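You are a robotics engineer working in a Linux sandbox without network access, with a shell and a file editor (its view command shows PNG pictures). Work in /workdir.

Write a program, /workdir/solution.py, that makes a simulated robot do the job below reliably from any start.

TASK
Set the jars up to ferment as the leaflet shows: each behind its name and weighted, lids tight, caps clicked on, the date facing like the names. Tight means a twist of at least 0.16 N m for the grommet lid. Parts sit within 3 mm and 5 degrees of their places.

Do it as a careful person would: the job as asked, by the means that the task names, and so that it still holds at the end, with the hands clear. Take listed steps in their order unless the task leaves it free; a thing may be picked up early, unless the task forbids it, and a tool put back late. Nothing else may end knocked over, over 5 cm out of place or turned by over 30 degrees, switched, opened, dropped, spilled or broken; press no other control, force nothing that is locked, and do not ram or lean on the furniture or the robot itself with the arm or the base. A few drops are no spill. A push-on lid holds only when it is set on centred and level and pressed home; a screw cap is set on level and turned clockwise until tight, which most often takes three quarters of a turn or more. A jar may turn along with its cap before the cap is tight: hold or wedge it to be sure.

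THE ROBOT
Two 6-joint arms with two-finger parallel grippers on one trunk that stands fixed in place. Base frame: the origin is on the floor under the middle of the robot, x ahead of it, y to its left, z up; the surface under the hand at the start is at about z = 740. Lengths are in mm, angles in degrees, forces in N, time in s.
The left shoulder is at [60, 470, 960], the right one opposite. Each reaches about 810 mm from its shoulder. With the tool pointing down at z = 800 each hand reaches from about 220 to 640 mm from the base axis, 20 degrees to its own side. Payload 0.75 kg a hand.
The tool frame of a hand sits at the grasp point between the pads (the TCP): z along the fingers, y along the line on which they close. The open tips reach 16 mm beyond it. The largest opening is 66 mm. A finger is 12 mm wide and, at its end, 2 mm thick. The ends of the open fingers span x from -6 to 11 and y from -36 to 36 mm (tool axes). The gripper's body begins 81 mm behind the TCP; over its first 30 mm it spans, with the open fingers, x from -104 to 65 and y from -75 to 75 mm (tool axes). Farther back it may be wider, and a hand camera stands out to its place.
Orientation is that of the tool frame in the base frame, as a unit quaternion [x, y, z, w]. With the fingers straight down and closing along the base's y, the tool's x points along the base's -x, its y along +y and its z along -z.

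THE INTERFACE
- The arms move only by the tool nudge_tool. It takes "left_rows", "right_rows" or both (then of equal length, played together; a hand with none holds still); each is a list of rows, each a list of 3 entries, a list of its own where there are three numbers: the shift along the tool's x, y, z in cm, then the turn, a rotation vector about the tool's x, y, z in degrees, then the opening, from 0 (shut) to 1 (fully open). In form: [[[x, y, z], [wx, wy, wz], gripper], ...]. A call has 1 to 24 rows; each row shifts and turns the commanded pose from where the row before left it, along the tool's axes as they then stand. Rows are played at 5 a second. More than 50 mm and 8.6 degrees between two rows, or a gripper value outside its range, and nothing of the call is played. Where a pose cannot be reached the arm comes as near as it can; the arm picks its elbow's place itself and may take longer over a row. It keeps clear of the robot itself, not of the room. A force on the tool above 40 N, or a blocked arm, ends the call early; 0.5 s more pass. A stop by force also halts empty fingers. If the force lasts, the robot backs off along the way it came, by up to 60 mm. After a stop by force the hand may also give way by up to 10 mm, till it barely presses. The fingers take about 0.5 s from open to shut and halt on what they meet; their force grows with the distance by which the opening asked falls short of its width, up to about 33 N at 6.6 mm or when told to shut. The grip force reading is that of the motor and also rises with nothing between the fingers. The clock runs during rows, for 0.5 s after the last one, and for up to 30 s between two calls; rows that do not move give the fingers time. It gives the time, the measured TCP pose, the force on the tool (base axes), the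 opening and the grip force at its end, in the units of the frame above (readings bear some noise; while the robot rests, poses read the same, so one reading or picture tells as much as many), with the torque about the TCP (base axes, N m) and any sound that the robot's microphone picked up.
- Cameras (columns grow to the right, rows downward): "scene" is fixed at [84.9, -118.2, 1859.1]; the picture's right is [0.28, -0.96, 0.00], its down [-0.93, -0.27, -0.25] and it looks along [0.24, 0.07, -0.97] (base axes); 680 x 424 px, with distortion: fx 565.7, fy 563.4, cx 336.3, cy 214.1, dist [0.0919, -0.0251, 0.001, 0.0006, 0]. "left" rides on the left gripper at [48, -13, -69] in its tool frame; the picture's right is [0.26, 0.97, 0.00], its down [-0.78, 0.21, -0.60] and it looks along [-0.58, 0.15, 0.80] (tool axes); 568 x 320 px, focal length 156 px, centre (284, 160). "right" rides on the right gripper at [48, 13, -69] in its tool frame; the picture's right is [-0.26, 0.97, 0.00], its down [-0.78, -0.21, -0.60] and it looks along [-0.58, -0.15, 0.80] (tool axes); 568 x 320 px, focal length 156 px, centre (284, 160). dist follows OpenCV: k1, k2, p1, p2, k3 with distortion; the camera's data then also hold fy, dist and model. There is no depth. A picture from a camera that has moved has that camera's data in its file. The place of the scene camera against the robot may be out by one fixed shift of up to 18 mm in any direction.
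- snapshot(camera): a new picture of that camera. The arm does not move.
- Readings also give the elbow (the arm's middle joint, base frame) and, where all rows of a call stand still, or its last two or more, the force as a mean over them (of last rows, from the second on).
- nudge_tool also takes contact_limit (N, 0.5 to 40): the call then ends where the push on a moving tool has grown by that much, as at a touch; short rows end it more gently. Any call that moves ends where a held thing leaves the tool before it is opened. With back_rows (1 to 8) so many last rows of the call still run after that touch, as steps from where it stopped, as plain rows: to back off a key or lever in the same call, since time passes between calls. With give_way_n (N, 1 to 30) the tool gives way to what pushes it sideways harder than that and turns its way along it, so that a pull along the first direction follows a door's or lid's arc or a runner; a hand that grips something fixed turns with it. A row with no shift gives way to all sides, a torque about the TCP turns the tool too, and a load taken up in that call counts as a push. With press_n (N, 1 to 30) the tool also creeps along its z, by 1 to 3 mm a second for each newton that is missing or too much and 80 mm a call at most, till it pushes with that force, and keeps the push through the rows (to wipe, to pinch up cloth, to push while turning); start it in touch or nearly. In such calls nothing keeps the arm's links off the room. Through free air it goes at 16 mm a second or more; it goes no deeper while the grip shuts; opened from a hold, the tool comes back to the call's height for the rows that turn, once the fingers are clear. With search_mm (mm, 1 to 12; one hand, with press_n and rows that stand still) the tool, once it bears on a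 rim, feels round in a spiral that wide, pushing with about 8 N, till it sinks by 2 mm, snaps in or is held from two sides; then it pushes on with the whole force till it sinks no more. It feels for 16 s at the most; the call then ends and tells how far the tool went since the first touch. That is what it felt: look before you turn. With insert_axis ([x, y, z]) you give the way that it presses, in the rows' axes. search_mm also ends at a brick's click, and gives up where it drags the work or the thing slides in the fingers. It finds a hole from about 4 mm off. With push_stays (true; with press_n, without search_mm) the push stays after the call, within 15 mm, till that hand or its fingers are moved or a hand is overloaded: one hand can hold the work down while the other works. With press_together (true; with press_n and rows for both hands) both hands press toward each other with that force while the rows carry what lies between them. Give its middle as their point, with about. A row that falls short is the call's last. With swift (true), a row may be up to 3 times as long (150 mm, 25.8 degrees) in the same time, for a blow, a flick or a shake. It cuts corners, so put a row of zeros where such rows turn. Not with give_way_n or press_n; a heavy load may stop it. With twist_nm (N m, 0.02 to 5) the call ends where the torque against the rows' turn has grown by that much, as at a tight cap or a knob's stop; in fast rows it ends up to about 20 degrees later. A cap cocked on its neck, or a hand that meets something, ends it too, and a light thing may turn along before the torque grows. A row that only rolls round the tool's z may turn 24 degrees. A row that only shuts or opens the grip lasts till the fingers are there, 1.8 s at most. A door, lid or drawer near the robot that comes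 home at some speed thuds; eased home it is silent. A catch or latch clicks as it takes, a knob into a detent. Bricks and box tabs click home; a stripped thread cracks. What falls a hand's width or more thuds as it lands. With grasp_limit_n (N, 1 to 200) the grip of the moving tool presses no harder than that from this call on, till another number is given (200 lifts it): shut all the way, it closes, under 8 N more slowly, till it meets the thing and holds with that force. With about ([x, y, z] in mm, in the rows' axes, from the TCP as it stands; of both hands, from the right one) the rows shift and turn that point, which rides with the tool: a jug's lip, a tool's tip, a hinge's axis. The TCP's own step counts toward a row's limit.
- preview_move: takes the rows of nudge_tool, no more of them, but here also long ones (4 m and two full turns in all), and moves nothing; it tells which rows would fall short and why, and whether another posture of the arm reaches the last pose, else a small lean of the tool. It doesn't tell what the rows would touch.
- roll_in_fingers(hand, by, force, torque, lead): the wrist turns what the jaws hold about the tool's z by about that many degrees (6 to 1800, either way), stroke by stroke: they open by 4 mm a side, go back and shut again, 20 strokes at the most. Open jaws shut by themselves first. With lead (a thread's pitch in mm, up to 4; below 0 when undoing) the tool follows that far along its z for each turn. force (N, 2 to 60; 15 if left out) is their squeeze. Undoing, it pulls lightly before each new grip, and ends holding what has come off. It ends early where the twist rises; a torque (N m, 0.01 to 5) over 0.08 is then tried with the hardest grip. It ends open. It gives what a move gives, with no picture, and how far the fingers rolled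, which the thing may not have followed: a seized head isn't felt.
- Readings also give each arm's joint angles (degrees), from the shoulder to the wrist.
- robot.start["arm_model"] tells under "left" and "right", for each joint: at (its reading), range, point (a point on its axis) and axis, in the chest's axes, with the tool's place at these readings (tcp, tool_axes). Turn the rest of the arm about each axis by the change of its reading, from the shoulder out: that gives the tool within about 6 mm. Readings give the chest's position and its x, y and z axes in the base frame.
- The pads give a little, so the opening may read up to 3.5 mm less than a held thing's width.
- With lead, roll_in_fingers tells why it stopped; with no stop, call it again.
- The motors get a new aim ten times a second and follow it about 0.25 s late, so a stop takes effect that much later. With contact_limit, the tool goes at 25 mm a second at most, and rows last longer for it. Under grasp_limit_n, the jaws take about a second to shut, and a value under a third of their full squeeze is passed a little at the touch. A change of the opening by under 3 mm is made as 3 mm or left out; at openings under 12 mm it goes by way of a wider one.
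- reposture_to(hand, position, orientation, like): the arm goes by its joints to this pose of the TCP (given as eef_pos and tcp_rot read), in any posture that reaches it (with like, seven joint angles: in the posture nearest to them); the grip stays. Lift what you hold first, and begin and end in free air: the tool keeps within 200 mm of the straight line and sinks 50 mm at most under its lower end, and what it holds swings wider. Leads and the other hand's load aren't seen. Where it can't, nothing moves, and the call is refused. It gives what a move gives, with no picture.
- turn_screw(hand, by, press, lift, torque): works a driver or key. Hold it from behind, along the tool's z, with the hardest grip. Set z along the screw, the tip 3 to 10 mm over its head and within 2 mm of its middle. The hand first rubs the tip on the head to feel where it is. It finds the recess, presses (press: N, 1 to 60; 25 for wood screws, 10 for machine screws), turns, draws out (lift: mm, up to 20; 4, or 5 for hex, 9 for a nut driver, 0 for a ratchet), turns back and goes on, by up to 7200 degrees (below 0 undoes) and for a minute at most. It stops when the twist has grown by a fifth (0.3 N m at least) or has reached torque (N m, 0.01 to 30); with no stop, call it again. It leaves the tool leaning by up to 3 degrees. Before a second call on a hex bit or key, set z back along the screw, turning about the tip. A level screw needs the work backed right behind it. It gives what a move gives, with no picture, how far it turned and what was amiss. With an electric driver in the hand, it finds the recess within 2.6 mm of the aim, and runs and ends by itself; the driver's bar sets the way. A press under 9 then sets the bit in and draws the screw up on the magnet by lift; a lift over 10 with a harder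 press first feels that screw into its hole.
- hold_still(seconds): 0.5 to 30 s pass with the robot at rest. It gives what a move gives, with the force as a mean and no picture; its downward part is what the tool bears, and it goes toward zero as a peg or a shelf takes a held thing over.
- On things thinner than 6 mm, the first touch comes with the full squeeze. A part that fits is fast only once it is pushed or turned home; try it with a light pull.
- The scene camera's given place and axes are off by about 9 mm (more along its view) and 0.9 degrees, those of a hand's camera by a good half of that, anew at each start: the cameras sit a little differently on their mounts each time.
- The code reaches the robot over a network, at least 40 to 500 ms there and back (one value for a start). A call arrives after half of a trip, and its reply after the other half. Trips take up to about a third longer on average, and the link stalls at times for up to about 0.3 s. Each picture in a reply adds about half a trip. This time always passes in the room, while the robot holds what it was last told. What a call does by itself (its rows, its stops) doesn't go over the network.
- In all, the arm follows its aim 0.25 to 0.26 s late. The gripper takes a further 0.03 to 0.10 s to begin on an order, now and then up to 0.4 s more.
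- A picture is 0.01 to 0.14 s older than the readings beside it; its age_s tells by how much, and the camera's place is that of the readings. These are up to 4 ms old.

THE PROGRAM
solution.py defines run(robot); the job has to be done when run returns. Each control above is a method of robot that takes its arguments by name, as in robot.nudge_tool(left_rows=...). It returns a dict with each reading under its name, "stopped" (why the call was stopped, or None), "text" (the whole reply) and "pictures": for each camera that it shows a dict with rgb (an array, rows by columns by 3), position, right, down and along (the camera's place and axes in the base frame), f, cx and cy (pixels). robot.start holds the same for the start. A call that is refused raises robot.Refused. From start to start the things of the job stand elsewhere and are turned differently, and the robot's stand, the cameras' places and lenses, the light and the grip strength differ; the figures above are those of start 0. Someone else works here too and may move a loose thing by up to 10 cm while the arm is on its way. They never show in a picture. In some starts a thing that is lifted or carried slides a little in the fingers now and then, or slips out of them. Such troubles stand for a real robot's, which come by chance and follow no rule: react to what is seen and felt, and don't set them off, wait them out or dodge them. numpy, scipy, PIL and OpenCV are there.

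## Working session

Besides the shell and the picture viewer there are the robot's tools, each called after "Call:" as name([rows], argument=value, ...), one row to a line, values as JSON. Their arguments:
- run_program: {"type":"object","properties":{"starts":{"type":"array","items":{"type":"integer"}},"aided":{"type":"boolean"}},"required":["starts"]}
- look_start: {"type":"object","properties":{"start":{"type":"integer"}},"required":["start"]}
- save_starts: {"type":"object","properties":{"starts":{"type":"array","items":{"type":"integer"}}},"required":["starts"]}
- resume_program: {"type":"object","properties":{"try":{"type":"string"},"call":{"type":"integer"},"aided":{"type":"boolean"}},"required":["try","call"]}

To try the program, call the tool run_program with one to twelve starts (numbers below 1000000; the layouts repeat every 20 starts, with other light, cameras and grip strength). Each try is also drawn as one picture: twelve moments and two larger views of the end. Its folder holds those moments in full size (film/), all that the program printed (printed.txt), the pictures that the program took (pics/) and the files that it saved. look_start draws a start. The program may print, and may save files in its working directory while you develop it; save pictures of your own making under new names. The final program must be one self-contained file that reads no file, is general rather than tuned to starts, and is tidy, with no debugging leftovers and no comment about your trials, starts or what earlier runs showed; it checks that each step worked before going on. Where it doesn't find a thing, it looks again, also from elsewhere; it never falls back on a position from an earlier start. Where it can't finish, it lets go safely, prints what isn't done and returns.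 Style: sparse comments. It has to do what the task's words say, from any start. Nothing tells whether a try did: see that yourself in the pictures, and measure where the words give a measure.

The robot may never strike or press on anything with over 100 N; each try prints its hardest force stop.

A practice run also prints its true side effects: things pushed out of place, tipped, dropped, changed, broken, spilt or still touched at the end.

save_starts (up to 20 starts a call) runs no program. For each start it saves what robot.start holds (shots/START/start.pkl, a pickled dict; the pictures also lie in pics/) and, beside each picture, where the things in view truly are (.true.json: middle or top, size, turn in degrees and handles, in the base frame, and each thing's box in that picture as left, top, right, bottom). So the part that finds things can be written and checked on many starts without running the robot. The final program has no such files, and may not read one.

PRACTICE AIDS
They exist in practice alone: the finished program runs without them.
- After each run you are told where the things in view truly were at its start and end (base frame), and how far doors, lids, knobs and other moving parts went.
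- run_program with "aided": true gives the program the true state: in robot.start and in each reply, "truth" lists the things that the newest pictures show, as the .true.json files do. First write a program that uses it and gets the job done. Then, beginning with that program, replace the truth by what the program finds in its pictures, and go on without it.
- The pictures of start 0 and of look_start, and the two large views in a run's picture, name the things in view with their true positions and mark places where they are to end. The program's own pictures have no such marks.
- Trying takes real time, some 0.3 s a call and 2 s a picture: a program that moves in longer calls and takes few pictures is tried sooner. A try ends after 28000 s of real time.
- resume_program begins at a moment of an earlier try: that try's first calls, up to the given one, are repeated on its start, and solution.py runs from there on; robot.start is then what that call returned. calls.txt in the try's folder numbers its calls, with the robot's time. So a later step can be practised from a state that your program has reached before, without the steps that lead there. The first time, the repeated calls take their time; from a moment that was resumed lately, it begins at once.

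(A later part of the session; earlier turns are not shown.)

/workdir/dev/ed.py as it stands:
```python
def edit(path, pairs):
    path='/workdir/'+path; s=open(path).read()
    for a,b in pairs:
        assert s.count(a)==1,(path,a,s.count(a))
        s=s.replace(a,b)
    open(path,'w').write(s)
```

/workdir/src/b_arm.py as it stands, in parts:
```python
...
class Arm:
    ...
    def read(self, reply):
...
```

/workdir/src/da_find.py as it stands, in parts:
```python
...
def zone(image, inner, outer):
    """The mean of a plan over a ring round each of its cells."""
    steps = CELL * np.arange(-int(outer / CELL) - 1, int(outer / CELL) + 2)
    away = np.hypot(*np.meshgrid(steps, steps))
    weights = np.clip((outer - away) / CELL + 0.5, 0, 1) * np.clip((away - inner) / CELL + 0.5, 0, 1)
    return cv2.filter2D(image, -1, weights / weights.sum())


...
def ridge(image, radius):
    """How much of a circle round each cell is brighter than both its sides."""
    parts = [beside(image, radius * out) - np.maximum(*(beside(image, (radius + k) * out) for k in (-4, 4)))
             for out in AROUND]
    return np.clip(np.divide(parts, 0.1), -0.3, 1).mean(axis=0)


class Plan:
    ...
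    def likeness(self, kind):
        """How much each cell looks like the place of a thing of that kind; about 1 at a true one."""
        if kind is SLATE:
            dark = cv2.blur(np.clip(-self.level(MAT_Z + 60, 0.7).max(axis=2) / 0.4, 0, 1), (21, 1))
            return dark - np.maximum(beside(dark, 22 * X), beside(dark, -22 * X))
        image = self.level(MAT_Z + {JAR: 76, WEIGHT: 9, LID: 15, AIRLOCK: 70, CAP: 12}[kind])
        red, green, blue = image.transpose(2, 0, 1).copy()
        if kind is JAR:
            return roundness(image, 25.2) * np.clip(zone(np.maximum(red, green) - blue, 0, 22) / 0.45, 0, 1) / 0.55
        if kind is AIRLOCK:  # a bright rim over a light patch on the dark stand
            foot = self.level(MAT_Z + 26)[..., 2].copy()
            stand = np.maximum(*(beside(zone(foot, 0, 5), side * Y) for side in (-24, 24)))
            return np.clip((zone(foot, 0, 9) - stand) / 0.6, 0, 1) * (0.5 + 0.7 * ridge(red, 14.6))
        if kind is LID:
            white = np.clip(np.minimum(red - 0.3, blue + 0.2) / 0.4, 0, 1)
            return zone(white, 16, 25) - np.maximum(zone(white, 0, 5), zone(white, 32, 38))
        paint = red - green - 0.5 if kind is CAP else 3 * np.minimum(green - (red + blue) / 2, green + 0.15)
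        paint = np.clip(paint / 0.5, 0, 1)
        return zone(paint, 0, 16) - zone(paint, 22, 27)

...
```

```bash
cd /workdir && python - <<'E'
exec(open('/workdir/dev/ed.py').read())
edit('src/da_find.py',[('''            return np.clip((zone(foot, 0, 9) - stand) / 0.6, 0, 1) * (0.5 + 0.7 * ridge(red, 14.6))
''','''            return np.clip((np.minimum(zone(foot, 0, 9), 0) - stand) / 0.6, 0, 1) * (0.6 + 0.6 * ridge(red, 14.6))
''')])
E
python dev/m8.py 0 1 | cut -c1-110; echo; python dev/m8.py 0.8 2 | cut -c1-110
```

```text
33 0.98/0.87/1/0.9 0.93/0.85/1/0.9 0.71/0.89/1/1.2 | 0.48/0.23 0.45/0.00 0.35/0.30
41 0.91/0.66/1/1.0 0.85/0.73/2/0.6 0.82/0.68/1/0.9 | 0.49/0.27 0.42/0.15 0.40/0.00
44 1.00/0.92/1/0.8 1.00/0.87/1/1.2 0.99/0.91/1/0.9 | 0.60/0.28 0.38/0.34 0.32/0.25
49 1.00/0.90/1/0.4 1.00/0.87/1/0.3 0.92/0.88/1/0.3 | 0.40/0.29 0.33/0.38
51 1.00/0.86/1/0.6 0.93/0.88/1/0.4 0.90/0.92/1/0.4 | 0.46/0.00 0.32/0.19
54 0.92/0.76/1/1.1 0.91/0.69/1/1.0 0.64/0.75/1/0.6 | 0.53/0.20 0.48/0.00 0.47/0.28
55 1.00/0.89/1/0.7 1.00/0.90/1/0.9 1.00/0.89/1/0.5 | 0.51/0.22
60 1.00/0.90/1/1.0 1.00/0.88/1/1.0 0.84/0.87/4/0.6 | 0.58/0.28 0.48/0.00
68 0.98/0.85/1/1.4 0.96/0.88/1/0.9 0.86/0.92/1/0.8 | 0.60/0.00 0.53/0.00 0.42/0.24
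76 0.90/0.78/1/0.3 0.88/0.64/3/0.9 0.76/0.67/1/0.7 | 0.56/0.24 0.55/0.14 0.43/0.15
93 1.00/0.88/1/1.1 1.00/0.88/1/1.7 0.63/0.90/3/1.5 | 0.51/0.00 0.48/0.13 0.34/0.00
100 0.93/0.74/1/1.0 0.87/0.75/1/1.0 | 0.55/0.29 0.44/0.62 0.40/0.00
104 0.99/0.64/1/1.4 0.94/0.68/1/2.0 0.88/0.74/1/0.6 | 0.55/0.00 0.35/0.21 0.33/0.00
105 1.00/0.93/1/1.2 1.00/0.88/1/1.7 0.98/0.90/1/1.2 | 0.49/0.00
109 0.89/0.67/1/1.9 0.87/0.73/1/0.8 0.86/0.69/1/0.9 | 0.38/0.22 0.35/0.00 0.31/0.25
113 0.93/0.81/1/1.2 0.91/0.82/1/1.2 0.73/0.83/4/1.4 | 0.53/0.15 0.44/0.00 0.33/0.00
115 1.00/0.90/1/0.6 1.00/0.87/1/1.3 1.00/0.90/1/0.4 | 0.48/0.00 0.35/0.26
119 1.00/0.88/3/1.7 1.00/0.90/1/0.5 0.96/0.92/1/1.5 | 0.55/0.00 0.49/0.25 0.48/0.20
122 1.00/0.93/3/1.4 1.00/0.89/4/0.4 1.00/0.91/3/1.4 | 0.51/0.00 0.40/0.27
128 0.79/0.64/2/1.0 0.79/0.58/1/0.5 0.78/0.81/1/1.3 | 0.56/0.00 0.53/0.20 0.43/0.26
133 0.97/0.86/1/0.9 0.92/0.84/1/1.8 0.55/0.83/3/1.6 | 0.55/0.00 0.45/0.19
138 1.00/0.94/5/4.9 0.97/0.89/5/4.7 0.69/0.84/1/1.8 | 0.67/0.32 0.57/0.00 0.43/0.00
1000 0.90/0.88/1/1.7 0.88/0.90/1/1.3 0.64/0.87/4/1.9 | 0.57/0.00 0.37/0.28
1001 0.91/0.71/1/1.1 0.90/0.69/3/1.2 0.79/0.70/4/0.9 | 0.48/0.00 0.41/0.00 0.38/0.00
1002 0.98/0.84/2/0.8 0.96/0.87/1/1.0 0.86/0.78/1/1.0 | 0.48/0.00 0.36/0.00
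1003 0.75/0.88/1/2.9 0.70/0.88/3/3.1 0.58/0.81/7/4.6 | 0.61/0.38 0.51/0.15 0.43/0.12
1004 1.00/0.85/1/1.1 1.00/0.89/2/1.0 0.97/0.88/1/1.0 | 0.47/0.00 0.38/0.24 0.32/0.31
1005 1.00/0.90/1/1.2 0.97/0.88/2/2.5 0.82/0.90/1/2.2 | 0.49/0.00
1006 1.00/0.89/2/2.6 1.00/0.84/1/1.6 1.00/0.83/1/2.1 | 0.53/0.00 0.44/0.16
1007 1.00/0.76/1/1.1 0.98/0.74/1/1.6 0.93/0.85/1/0.7 | 0.55/0.27 0.51/0.26 0.46/0.00
1009 0.92/0.80/3/3.0 0.89/0.74/1/0.9 0.84/0.73/1/1.4 | 0.39/0.13 0.32/0.26
1010 0.98/0.85/1/1.4 0.96/0.80/3/2.9 0.93/0.82/1/2.7 | 0.55/0.00 0.47/0.00 0.35/0.00
1011 0.81/0.70/4/3.9 0.78/0.78/1/2.4 0.73/0.65/1/4.5 | 0.40/0.17
1012 1.00/0.88/2/0.5 1.00/0.87/1/1.5 0.98/0.90/1/1.1 | 0.50/0.00 0.34/0.00
1013 0.89/0.86/1/2.0 0.84/0.85/1/1.5 0.54/0.86/3/1.0 | 0.61/0.00 0.50/0.00 0.35/0.32
1014 0.85/0.83/1/1.2 0.73/0.74/2/0.5 0.72/0.81/2/2.0 | 0.56/0.00 0.50/0.20 0.47/0.20
1016 0.86/0.86/1/0.8 0.84/0.80/2/3.2 0.77/0.83/2/3.3 | 0.55/0.24 0.51/0.00 0.46/0.00
1017 0.86/0.62/4/0.8 0.82/0.68/1/0.4 0.77/0.62/4/1.5 | 0.56/0.25 0.54/0.00 0.42/0.28
1018 1.00/0.82/5/3.6 1.00/0.92/4/0.8 0.85/0.87/3/3.5 | 0.64/0.00 0.57/0.24 0.38/0.30
1019 0.91/0.82/1/1.0 0.89/0.68/1/2.8 0.79/0.73/3/2.6 | 0.57/0.28 0.56/0.00 0.44/0.00
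1024 1.00/0.85/2/1.1 0.96/0.82/1/0.5 0.92/0.76/1/1.0 | 0.58/0.00 0.34/0.21 0.33/0.00
1029 0.89/0.86/1/1.6 0.75/0.79/1/0.2 0.65/0.83/1/0.8 | 0.40/0.18 0.32/0.00
1035 0.73/0.00/1/1.0 0.67/0.54/1/2.8 0.64/0.58/2/2.2 | 0.44/0.22 0.32/0.00

33 0.83/0.71/1/1.3 0.76/0.67/1/1.4 0.54/0.67/3/0.8 | 0.47/0.00 0.43/0.00 0.32/0.22
44 0.91/0.67/1/1.5 0.86/0.72/1/1.1 0.85/0.82/1/0.3 | 0.58/0.29 0.36/0.33 0.31/0.00
51 0.85/0.71/1/1.1 0.76/0.74/1/0.3 0.71/0.66/1/0.7 | 0.44/0.21 0.32/0.00
55 0.90/0.72/1/0.3 0.89/0.75/1/0.8 0.79/0.75/2/0.7 | 0.49/0.00 0.32/0.15
68 0.81/0.65/1/1.8 0.80/0.86/1/0.4 0.66/0.75/1/1.1 | 0.59/0.00 0.51/0.16 0.41/0.19
93 0.90/0.70/1/0.7 0.90/0.67/1/2.0 0.53/0.69/5/0.6 | 0.50/0.12 0.47/0.18 0.33/0.00
104 0.82/0.54/1/2.6 0.74/0.64/1/0.2 0.73/0.57/1/2.1 | 0.53/0.00 0.33/0.21 0.33/0.19
109 0.76/0.66/1/2.5 0.73/0.58/1/1.0 0.73/0.56/1/1.2 | 0.37/0.00 0.33/0.00 0.30/0.27
115 0.97/0.73/1/0.3 0.96/0.76/1/0.5 0.87/0.77/1/0.6 | 0.46/0.20 0.33/0.23
122 0.93/0.77/1/1.2 0.93/0.81/4/0.6 0.86/0.75/3/1.1 | 0.49/0.00 0.39/0.00
133 0.78/0.58/1/2.1 0.76/0.69/1/1.1 0.51/0.60/9/3.4 | 0.54/0.00 0.45/0.18
1000 0.73/0.75/1/1.3 0.70/0.75/1/1.8 0.53/0.68/4/2.3 | 0.57/0.27 0.36/0.00
1002 0.85/0.68/2/0.7 0.77/0.60/1/1.2 0.68/0.61/1/1.7 | 0.46/0.00 0.36/0.00
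1004 0.84/0.60/1/2.4 0.82/0.64/2/1.3 0.81/0.72/1/2.0 | 0.46/0.00 0.36/0.20 0.31/0.00
1006 0.87/0.63/1/2.3 0.87/0.68/2/2.8 0.85/0.71/1/2.1 | 0.50/0.00 0.42/0.26 0.35/0.00
1009 0.74/0.60/1/3.6 0.73/0.57/1/4.4 0.70/0.56/3/4.6 | 0.37/0.00 0.31/0.28
1011 0.70/0.66/1/2.7 0.66/0.49/1/5.7 0.65/0.56/5/3.8 | 0.39/0.19
1013 0.74/0.67/1/1.5 0.71/0.63/1/2.0 | 0.60/0.18 0.50/0.18 0.48/0.65
1016 0.74/0.76/1/0.5 0.69/0.58/2/3.6 0.60/0.62/4/3.5 | 0.56/0.16 0.50/0.00 0.45/0.00
1018 0.84/0.79/4/1.0 0.84/0.65/5/3.3 0.67/0.68/5/3.9 | 0.62/0.19 0.56/0.21 0.38/0.22
1024 0.89/0.62/2/1.2 0.81/0.65/1/1.6 0.79/0.60/1/3.0 | 0.56/0.20 0.32/0.00 0.32/0.21
1035 0.59/0.48/1/3.1 0.58/0.57/2/2.6 0.57/0.49/1/2.9 | 0.39/0.18
```

```bash
cd /workdir && ls src dev backup | head -120 && wc -l src/*.py
```

```text
backup:
solution_027.py
solution_031.py
solution_032.py
src_027
src_032

dev:
_last.py
_state.py
_sv_034_start1035.pkl
a1.py
a10.py
a11.py
a12.py
a2.py
a3.py
a4.py
a5.py
a6.py
a7.py
a8.py
a9.py
air.pkl
build.sh
c1.py
c2.py
c3.py
c4.py
crop.py
e1.py
e2.py
e3.py
e4.py
ed.py
env.py
f1.py
f2.py
g1.py
g2.py
h1.py
h10.py
h2.py
h3.py
h4.py
h5.py
h6.py
h7.py
h8.py
h9.py
held.pkl
k1.py
k2.py
k3.py
k4.py
k5.py
k6.py
k7.py
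k8.py
k9.py
lib.py
m1.py
m2.py
m3.py
m5.py
m6.py
m7.py
m8.py
mont.py
p1.py
p2.py
p3.py
p4.py
peek.py
plan1.py
plan2.py
r1.py
rec.py
replay.py
rings.py
s1.py
s2.py
s3.py
s4.py
s5.py
state.py
sv
tile.py
v1.py
variants.py
w1.py
w2.py
w3.py
w4.py
w5.py
w6.py
w7.py
w8.py
w8b.py
w9.py
x1.py
x1a.py
x1b.py
x1c.py
x1d.py
x2.py
x3.py
y1.py
y2.py
y3.py
y4.py

src:
a_head.py
b_arm.py
c_view.py
d_things.py
da_find.py
e_plan.py
f_load.py
   78 src/a_head.py
  215 src/b_arm.py
  287 src/c_view.py
  171 src/d_things.py
  124 src/da_find.py
  135 src/e_plan.py
  129 src/f_load.py
  207 src/g_scene.py
  278 src/h_job.py
   11 src/z_run.py
 1635 total
```

```bash
cd /workdir && cat src/da_find.py
```

```text
CELL = 2.0
PLAN_X, PLAN_Y = np.arange(-170, 271, CELL), np.arange(-480, 481, CELL)
AROUND = circle(1, 0, 24).out


def zone(image, inner, outer):
    """The mean of a plan over a ring round each of its cells."""
    steps = CELL * np.arange(-int(outer / CELL) - 1, int(outer / CELL) + 2)
    away = np.hypot(*np.meshgrid(steps, steps))
    weights = np.clip((outer - away) / CELL + 0.5, 0, 1) * np.clip((away - inner) / CELL + 0.5, 0, 1)
    return cv2.filter2D(image, -1, weights / weights.sum())


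def beside(image, by):
    """The values of a plan at a distance from each of its cells."""
    shift = np.array([[1, 0, -by[1] / CELL], [0, 1, -by[0] / CELL]])
    return cv2.warpAffine(image, shift, image.shape[1::-1], borderMode=cv2.BORDER_REPLICATE)


def roundness(image, radius):
    """How much of a circle round each cell lies on edges that run along it."""
    image, parts = blur(image, 0.7), []
    for out in AROUND:
        across, along = (np.linalg.norm(beside(image, radius * out + step) - beside(image, radius * out - step), axis=2)
                         for step in (CELL * out, CELL * np.cross(Z, out)))
        parts.append((across - along) / (across + along + 0.12))
    return np.mean(parts, axis=0)


def ridge(image, radius):
    """How much of a circle round each cell is brighter than both its sides."""
    parts = [beside(image, radius * out) - np.maximum(*(beside(image, (radius + k) * out) for k in (-4, 4)))
             for out in AROUND]
    return np.clip(np.divide(parts, 0.1), -0.3, 1).mean(axis=0)


class Plan:
    """The table from above, put together from several views. Colours are logarithms, over the mat's."""

    def __init__(self, views, frame):
        self.frame, self.mat_colours = frame, {view: view.mat_colour() for view in views}

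    def points(self, z):
        return (self.frame @ grid(PLAN_X, PLAN_Y, [z - CADDY_Z])).reshape(len(PLAN_X), len(PLAN_Y), 3)

    def colours(self, points, normal=Z, steepness=0.55):
        return np.array([view.tint(view.colours(points, normal, steepness), mat)
                         for view, mat in self.mat_colours.items()])

    def level(self, z, rank=0.5, unseen=0.0):
        """The colours that the views agree on at a height."""
        stack = np.sort(self.colours(self.points(z)), axis=0)
        place = rank * np.maximum(np.isfinite(stack).sum(axis=0, keepdims=True) - 1, 0)
        picks = [np.take_along_axis(stack, k(place).astype(int), axis=0)[0] for k in (np.floor, np.ceil)]
        return np.nan_to_num(np.mean(picks, axis=0), nan=unseen)

    def mat(self):
        image = self.level(MAT_Z, unseen=9)
        blue = (np.ptp(image, axis=2) < 0.2) & (abs(image[..., 1]) < 0.5)
        cells = np.argwhere(cv2.morphologyEx(blue.astype(np.uint8), cv2.MORPH_OPEN, np.ones((7, 7))))
        low, high = np.percentile(cells, [0.2, 99.8], axis=0) * CELL + [PLAN_X[0], PLAN_Y[0]]
        return Block(self.frame @ Pose(at_height((low + high) / 2, 0)), *(high - low) / 2, 0, np.inf)

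    def likeness(self, kind):
        """How much each cell looks like the place of a thing of that kind; about 1 at a true one."""
        if kind is SLATE:
            dark = cv2.blur(np.clip(-self.level(MAT_Z + 60, 0.7).max(axis=2) / 0.4, 0, 1), (21, 1))
            return dark - np.maximum(beside(dark, 22 * X), beside(dark, -22 * X))
        image = self.level(MAT_Z + {JAR: 76, WEIGHT: 9, LID: 15, AIRLOCK: 70, CAP: 12}[kind])
        red, green, blue = image.transpose(2, 0, 1).copy()
        if kind is JAR:
            return roundness(image, 25.2) * np.clip(zone(np.maximum(red, green) - blue, 0, 22) / 0.45, 0, 1) / 0.55
        if kind is AIRLOCK:  # a bright rim over a light patch on the dark stand
            foot = self.level(MAT_Z + 26)[..., 2].copy()
            stand = np.maximum(*(beside(zone(foot, 0, 5), side * Y) for side in (-24, 24)))
            return np.clip((np.minimum(zone(foot, 0, 9), 0) - stand) / 0.6, 0, 1) * (0.6 + 0.6 * ridge(red, 14.6))
        if kind is LID:
            white = np.clip(np.minimum(red - 0.3, blue + 0.2) / 0.4, 0, 1)
            return zone(white, 16, 25) - np.maximum(zone(white, 0, 5), zone(white, 32, 38))
        paint = red - green - 0.5 if kind is CAP else 3 * np.minimum(green - (red + blue) / 2, green + 0.15)
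        paint = np.clip(paint / 0.5, 0, 1)
        return zone(paint, 0, 16) - zone(paint, 22, 27)

    def check(self, kind, pose):
        """Fits the thing's edges in the best views. Gives its pose and how well they were met."""
        fits, middle = [], pose @ (0.7 * kind.height * Z)
        for view in sorted(self.mat_colours, key=lambda view: norm(view.camera.p - middle)):
            outline = outline_of(kind, pose.inv() @ view.camera.p)
            if len(fits) < 4 and np.isfinite(view.colours(pose @ outline.points)).mean() > 0.8:
                fits.append(sight(view, outline, pose, 10 if kind is SLATE else 4, view.hidden, 4.0 * (kind is SLATE)))
        pairs = [(a.towards(b, 0.5), (one + two) / 2) for (a, one), (b, two) in combinations(fits, 2)
                 if norm(a.p - b.p) < 4]
        return max(pairs, key=lambda pair: pair[1], default=(pose, 0))

    def peaks(self, kind, count, area, taken):
        """The likeliest places of a kind of thing in an area, clear of the blocks that are taken."""
        points = self.points(MAT_Z + 4 * (kind is AIRLOCK))
        score = self.likeness(kind) * (area.distance(points) < 5 - 0.6 * kind.radius)
        for block in taken:
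            score[block.distance(points) < 0.6 * kind.radius] = 0
        for _ in range(count):
            peak = np.unravel_index(score.argmax(), score.shape)
            if score[peak] > 0.3:
                yield min(score[peak], 1), points[peak]
            score[np.linalg.norm(points - points[peak], axis=2) < 1.5 * kind.radius] = 0

    def find(self, kind, count, area, taken):
        """The poses of up to `count` things. Low ones are known by their colours, tall ones need their edges too."""
        found = []
        for likeness, point in self.peaks(kind, count + 8, area, taken):
            rough = Pose(point, self.frame.R)
            pose, met = self.check(kind, rough)
            if met > (0.4 if kind is JAR else 0.55):
                found.append((likeness * met, pose))
            elif not kind.tall:
                found.append((likeness * 0.5, rough))
        return [pose for merit, pose in sorted(found, key=lambda item: -item[0])[:count] if merit > 0.27]

    def hue(self, points, normal=Z, steepness=0.55, rank=50):
        """The hue at those points, in degrees: low for chilies, middling for carrots, high for greens."""
        red, green, blue = np.nanpercentile(self.colours(points, normal, steepness), rank, axis=(0, 1))
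        return heading([2 * red - green - blue, np.sqrt(3) * (green - blue)])
```

```bash
cd /workdir && cat src/f_load.py src/g_scene.py
```

```text
SLIDES = grid(np.arange(-7, 7.1, 0.5), [0], np.arange(-5, 11.1, 1))
TIPPINGS = np.array([0, -4, 4, -8, 8, -13, 13, -18, 18])
HOLD_SPREAD = [1, 0.7, 0.7, 0.7, 1, 0.8]
TIP_COST, SHIFT_COST = 0.004, 0.006
AIMS = grid(np.arange(-5, 5.1, 0.25), np.arange(-5, 5.1, 0.25), [0]).reshape(41, 41, 3)  # outward and sideways


@dataclass
class Load:
    """A thing between the fingers."""
    arm: Arm
    thing: Thing
    hold: Pose  # in the tool's frame
    origin: Pose = None  # where it was taken
    seated: bool = False
    hanging: float = 0.0  # the fingers' opening once it hangs by its top
    misses: list = field(default_factory=list)  # where it came down without going in
    overshoot: float = 0.6  # how far beyond its aim it tends to come down

    @property
    def pose(self):
        return self.arm.tool @ self.hold

    @property
    def held(self):
        return abs(self.arm.opening - (self.hanging or self.thing.kind.width)) < 4

    def note_slide(self):
        """A thing that has slid down may still hang by its narrower top."""
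        kind = self.thing.kind
        if not self.hanging and 8 < self.arm.opening <= kind.width - 4:
            self.hold, self.hanging = self.hold.shifted((kind.height - 4 - kind.pads) * Z), self.arm.opening

    def tool_for(self, pose):
        return pose @ self.hold.inv()

    def move(self, *poses, **options):
        self.arm.move(*map(self.tool_for, poses), **options)

    def settle(self, pose, within, tries):
        self.arm.settle(self.tool_for(pose), within, self.hold.p, tries)

    def bear(self, force, aside=np.zeros(3)):
        """Presses the thing down with that force; 0 just carries it."""
        self.arm.press((self.thing.kind.weight * (force <= 0) - force) * Z + aside)

    def sight(self, view):
        """Measures how the thing sits in the fingers, where it may have slid. False if it isn't made out."""
        kind, guesses = self.thing.kind, []
        for tip in TIPPINGS[abs(TIPPINGS) <= kind.tips]:
            pose = view.tool @ Pose(PAD, turn(tip * Y)) @ self.hold.shifted(-PAD)
            outline = outline_of(kind, pose.inv() @ view.camera.p, not self.seated)
            shifts = SLIDES @ view.tool.R.T
            scores = agreement(view, outline.moved(pose), shifts, view.hidden)
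            shift = shifts[np.argmax(scores - SHIFT_COST * np.linalg.norm(shifts, axis=1))]
            pose, met = fit(view, outline, pose.shifted(shift), HOLD_SPREAD, view.hidden, kind.pads * Z)
            score = agreement(view, outline.moved(pose), np.zeros(3), view.hidden)
            guesses.append((score - TIP_COST * abs(tip) - SHIFT_COST * norm(shift), met, view.tool.inv() @ pose))
        _, met, hold = max(guesses, key=lambda guess: guess[0])
        if met > 0.4:
            self.hold = hold
        return met > 0.4

    def hides(self, view):
        return view.cover(view.hidden.copy(), view.tool @ self.hold @ bulk(self.thing.kind))

    def within_reach(self, seat):
        """The seat's pose, tilted towards the arm if the thing has tipped too far in the fingers to get there level."""
        kind, axis = self.thing.kind, unit(np.cross(seat.p - self.arm.shoulder, Z))
        for tilt in range(4 if kind.stands_alone else 16):
            pose = Pose(seat.p, turn(tilt * axis) @ seat.R)
            if self.arm.joints_at(self.tool_for(pose.shifted(kind.headroom * Z)))[ELBOW] > LOWEST[ELBOW] + 3:
                return pose
        raise Trouble(f"the {self.thing} has tipped in the fingers")

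    def best_aim(self):
        """Where, from the seat as it is seen, the way in most likely lies."""
        odds = (4 + np.sum(((AIMS - 0.3 * X) / [1.3, 0.8, 1]) ** 2, axis=2)) ** -3.0
        for miss in self.misses:
            odds *= 1 - 0.6 * np.exp(-np.sum((AIMS - miss) ** 2, axis=2))
        return AIMS.reshape(-1, 3)[np.argmax(blur(odds, 2.5))]

    def peck(self, rim):
        """Comes down lightly on the rim of a seat. True if the thing went in."""
        self.move(rim.shifted(6 * Z), speed=40)
        self.move(rim.shifted(-2 * Z), speed=18)
        for force in (1.5, 3, 4.5):
            self.bear(force)
            if self.pose.p[2] < rim.p[2] - 3.3:
                return norm((self.pose.p - rim.p)[:2]) < 5
            if self.arm.force[2] > 4.5:
                break
        high = self.pose.p[2] - rim.p[2]  # it rests on the rim, which tells how far it sticks out
        self.hold = self.hold.shifted((np.clip(high, -1.8, 0.8) - high) * self.arm.tool.R[2])
        self.arm.push = self.thing.kind.weight * Z
        return False

    def lower(self, seat):
        """Goes down till the thing stands. True if that is at the seat."""
        self.arm.push = np.zeros(3)
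        start, end = self.arm.goal @ self.hold, seat.shifted(-Z)
        stages = int((start.p[2] - end.p[2]) / 9) + 1
        for stage in range(1, stages + 1):
            self.move(start.towards(end, stage / stages), speed=30)
            if stage < stages and self.arm.force[2] > 9:
                return False
        for force in (2, 4, 7, 10):
            self.bear(force)
            down = self.pose.p[2] < seat.p[2] + min(self.thing.kind.depth / 2, 6)
            if down and (force > 4 or self.arm.force[2] > 3):
                return True
        return False

    def steer(self, seat, force):
        """Presses down, and makes up for the hand's drift to the side."""
        drift = at_height(self.pose.p - seat.p, 0)
        self.arm.aim = self.arm.joints_for(self.arm.goal.shifted(-0.6 * drift))
        self.bear(force)

    def click(self, seat, most):
        """Presses harder and harder till a snap is heard, and eases off."""
        force = 3
        while force < most and not self.arm.snapped:
            force += 3
            self.steer(seat, force)
        for force in (*range(force - 6, 1, -6), 1):
            self.steer(seat, force)


PLACES = np.vstack([POCKETS, SLOT])
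PLACE_NAMES = ("left pocket", "middle pocket", "right pocket", "slot")
COUNTS = {CAP: 3, LID: 3, JAR: 3, WEIGHT: 3, AIRLOCK: 3, SLATE: 1}
CONTENTS = grid(range(-14, 15, 4), range(-14, 15, 4), [76])
SLATE_FACE = grid([-3], range(-20, 21), range(30, 66))
NAME_PLATE = grid([-44], range(-36, 37, 2), range(-24, -7, 2))


class Scene:
    """What is known of the table, and how the hands get about over it."""

    def __init__(self, robot):
        self.arms = [Arm(robot, "left"), Arm(robot, "right")]
        self.caddy = self.mat = self.load = self.slate_turn = None
        self.things, self.stacks = [], [[] for _ in PLACES]
        self.fixtures = [Block(Pose(np.zeros(3)), 900, 900, 0, 900)]
        self.shifts = cycle((30, -30, 0, 15, -15))  # each search looks from somewhere else

    def loose(self, kind=None):
        placed = sum(self.stacks, [])
        return [thing for thing in self.things if thing not in placed and kind in (None, thing.kind)]

    def blocks(self, *without):
        caddy = [Block(self.caddy @ Pose(8 * X), 52, 150, 0, CADDY_Z)] if self.caddy else []
        return caddy + self.fixtures + [thing.block for thing in self.things if thing not in without]

    def spots(self):
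        """Places on the mat where a thing can be set down for a while."""
        x, y = self.mat.half_x - 30, self.mat.half_y - 30
        return self.mat.pose @ grid(np.arange(-x, x + 1, 6), np.arange(-y, y + 1, 12), [MAT_Z - CADDY_Z])

    def travel(self, arm, goal):
        load = self.load if self.load and self.load.arm is arm else None
        points = hand_points(arm.opening if load else max(arm.grip, arm.opening))
        if load:
            points = np.vstack([points, load.hold @ thing_points(load.thing.kind)])
        floor = max((thing.block.top for thing in self.loose() if not load or thing is not load.thing), default=0)
        rise, rest = plan_path(arm, goal, points, self.blocks(load and load.thing), floor)
        for path in (rise, rest) if load else (rise + rest,):
            arm.follow(path)
            if load and not load.held:
                raise Trouble(f"the {load.thing} has slid in the fingers")

    def park(self, arm):
        place = Pose(arm.shoulder + [250, 20 * arm.side, 50], pointing(0))
        if norm(arm.tool.p - place.p) > 30:
            arm.grip = WIDEST
            self.travel(arm, place)

    def make_room(self, arm):
        self.park(self.arms[arm is self.arms[0]])

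    def arm_for(self, point):
        """The nearer arm, with the other one out of its way."""
        arm = min(self.arms, key=lambda arm: norm(arm.shoulder - point))
        self.make_room(arm)
        return arm

    def view_from(self, arm, pose):
        """Looks from that pose, or from as near to it as the arm gets."""
        arm.grip = WIDEST
        self.travel(arm, arm.within_reach(pose, 8))
        arm.play([arm.command])
        return arm.look()

    def view_over(self, arm, point, yaw, lean=0):
        return self.view_from(arm, Pose(at_height(point - 45 * turn(yaw * Z)[:, 0], 1000), pointing(yaw, lean)))

    def view_round(self, point):
        arm = self.arm_for(point)
        outward = heading(point - arm.shoulder) + next(self.shifts) / 2
        lean = 20 * (norm((point - arm.shoulder)[:2]) > 540)
        return [self.view_over(arm, point + turn(outward * Z) @ [x, y, 0], outward + yaw, lean)
                for x, y, yaw in ((0, 75, -15), (45, 0, 0), (-10, -75, 15))]

    def view_half(self, arm, caddy, shift):
        return [self.view_over(arm, caddy @ [x + shift, arm.side * (y + shift), 0], arm.side * (yaw + shift))
                for x, y, yaw in ((40, 110, 0), (130, 230, -20), (120, 350, -35), (40, 290, 0))]

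    def calibrate(self, arm):
        """Learns the arm's errors from the caddy's edges. Gives the caddy's x, y and yaw, and the views."""
        for x, y in ((330, 110), (400, 150), (270, 80), (330, 250), (400, 40)):
            arm.move(Pose(np.array([x, arm.side * y, 1030.0]), pointing(0)), rest=1)
            view = arm.look()
            match_fingers(arm, [view])
            view.update()
            values = spot_caddy(view)
            match = values is not None and match_caddy(view, caddy_pose(values))
            if match:
                break
        else:
            raise Trouble("the caddy was not found")
        views, matches = [view], [match]
        values = calibrate(arm, views, matches, values)
        for pose in calibration_poses(arm, caddy_pose(values)):
            arm.move(pose, rest=1)
            views.append(arm.look())
            matches.append(match_caddy(views[-1], caddy_pose(values)))
            match_fingers(arm, views)
            values = calibrate(arm, views, matches, values)
        if sum(map(bool, matches)) < 4:
            raise Trouble(f"the {arm.name} camera does not make out the caddy")
        return values, views

    def survey(self):
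        caddies, views = [], []
        for arm in self.arms:
            self.make_room(arm)
            values, seen = self.calibrate(arm)
            caddies.append(values)
            views += seen + self.view_half(arm, caddy_pose(values), 0)
        self.caddy = unite(self.arms, caddies)
        while not self.take_stock(views):
            if len(views) > 45:
                raise Trouble("not all parts were found")
            views += self.view_all()
        self.note_fixtures()
        self.read_names()
        self.read_date()

    def view_all(self):
        views, shift = [], next(self.shifts)
        for arm in self.arms:
            self.make_room(arm)
            views += self.view_half(arm, self.caddy, shift)
        return views

    def take_stock(self, views):
        for view in views:
            view.update()
        plan = Plan(views, self.caddy)
        self.mat, self.things = plan.mat(), []
        for kind, count in COUNTS.items():
            taken = self.blocks()[:1] + [thing.block for thing in self.things]
            self.things += [Thing(kind, pose) for pose in plan.find(kind, count, self.mat, taken)]
        for jar in self.loose(JAR):
            jar.hue = plan.hue(jar.pose @ CONTENTS)
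        return len(self.things) == sum(COUNTS.values())

    def note_fixtures(self):
        """The robot's platform, the leaflet that leans behind the mat, and the stands of the airlocks and the slate."""
        self.fixtures = [Block(Pose(np.zeros(3)), 172, 700, 0, 825)]
        self.fixtures += [Block(self.mat.pose @ Pose((self.mat.half_x + 145 + 25 * k) * X), 115, 700, 0, 830 + 60 * k)
                          for k in range(4)]
        self.fixtures += [Block(Pose(thing.pose.p, self.caddy.R), 18, 36, 0, 778)
                          for thing in self.things if not thing.kind.stands_alone]

    def read_names(self):
        """The name plates have the colours of the jars' contents, so both sort alike by hue."""
        arm, views = self.arm_for(self.caddy.p), []
        for back in (70, 85, 55):
            views.append(self.view_from(arm, Pose(self.caddy @ [-back, 0, 115], pointing(self.caddy.yaw, 25))))
            plan = Plan(views, self.caddy)
            hues = [plan.hue(self.caddy @ (NAME_PLATE + pocket), -self.caddy.R[:, 0], 0.2, 15) for pocket in POCKETS]
            if np.diff(np.sort(hues)).min() > 8:
                for jar, place in zip(sorted(self.loose(JAR), key=lambda jar: jar.hue), np.argsort(hues)):
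                    jar.place = place
                return
        raise Trouble("the names could not be read")

    def read_date(self):
        """The slate has to be turned round if its near face, unlike the caddy's, bears no writing."""
        slate, = self.loose(SLATE)
        arm = self.arm_for(slate.pose.p)
        for back in (60, 75, 45):
            view = self.view_from(arm, Pose(slate.pose @ [-back, 0, 130], pointing(slate.pose.yaw, 20)))
            if self.locate(view, slate, 5):
                light = view.colours(slate.pose @ SLATE_FACE, -slate.pose.R[:, 0], 0.2)[:, 1]
                self.slate_turn = turn(180 * Z * (np.nanpercentile(light, 95) - np.nanmedian(light) < 0.3))
                return
        raise Trouble("the date could not be read")

    def jar_of(self, hue):
        return min((thing for thing in self.things if thing.kind is JAR), key=lambda jar: abs(jar.hue - hue))

    def seek(self, thing):
        """Finds a thing anew: round its last place, then all over the mat, with close looks at what may be it."""
        kind, taken = thing.kind, self.blocks()[:1] + [other.block for other in self.things if other is not thing]
        for area in (Block(thing.pose, 0, 0, 130, np.inf), self.mat):
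            wide = Plan(self.view_all() if area is self.mat else self.view_round(thing.pose.p), self.caddy)
            close = (Plan(self.view_round(point), self.caddy) for _, point in wide.peaks(kind, 2, area, taken))
            for plan in chain([wide], close):
                for pose in plan.find(kind, 3, area, taken):
                    if kind is not JAR or self.jar_of(plan.hue(pose @ CONTENTS)) is thing:
                        thing.pose = pose
                        return
        raise Trouble(f"the {thing} was not found")

    def locate(self, view, thing, reach, hidden=None):
        outline = outline_of(thing.kind, thing.pose.inv() @ view.camera.p)
        hidden = view.hidden if hidden is None else hidden
        pose, met = sight(view, outline, thing.pose, reach, hidden, 3.0 * (thing.kind is SLATE))
        if met > 0.45:
            thing.pose = pose
        return met > 0.45

    def locate_caddy(self, view, place, hidden):
        outline = CADDY_TOP + SLOT_RIM
        outline = outline[np.linalg.norm(outline.points - PLACES[place], axis=1) < 85]
        for thing in sum(self.stacks, []):
            view.cover(hidden, thing.pose @ bulk(thing.kind))
        pose, met = sight(view, outline, self.caddy, 4, hidden, 0.7)
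        if met > 0.45:
            self.caddy = pose
        return met > 0.45
```

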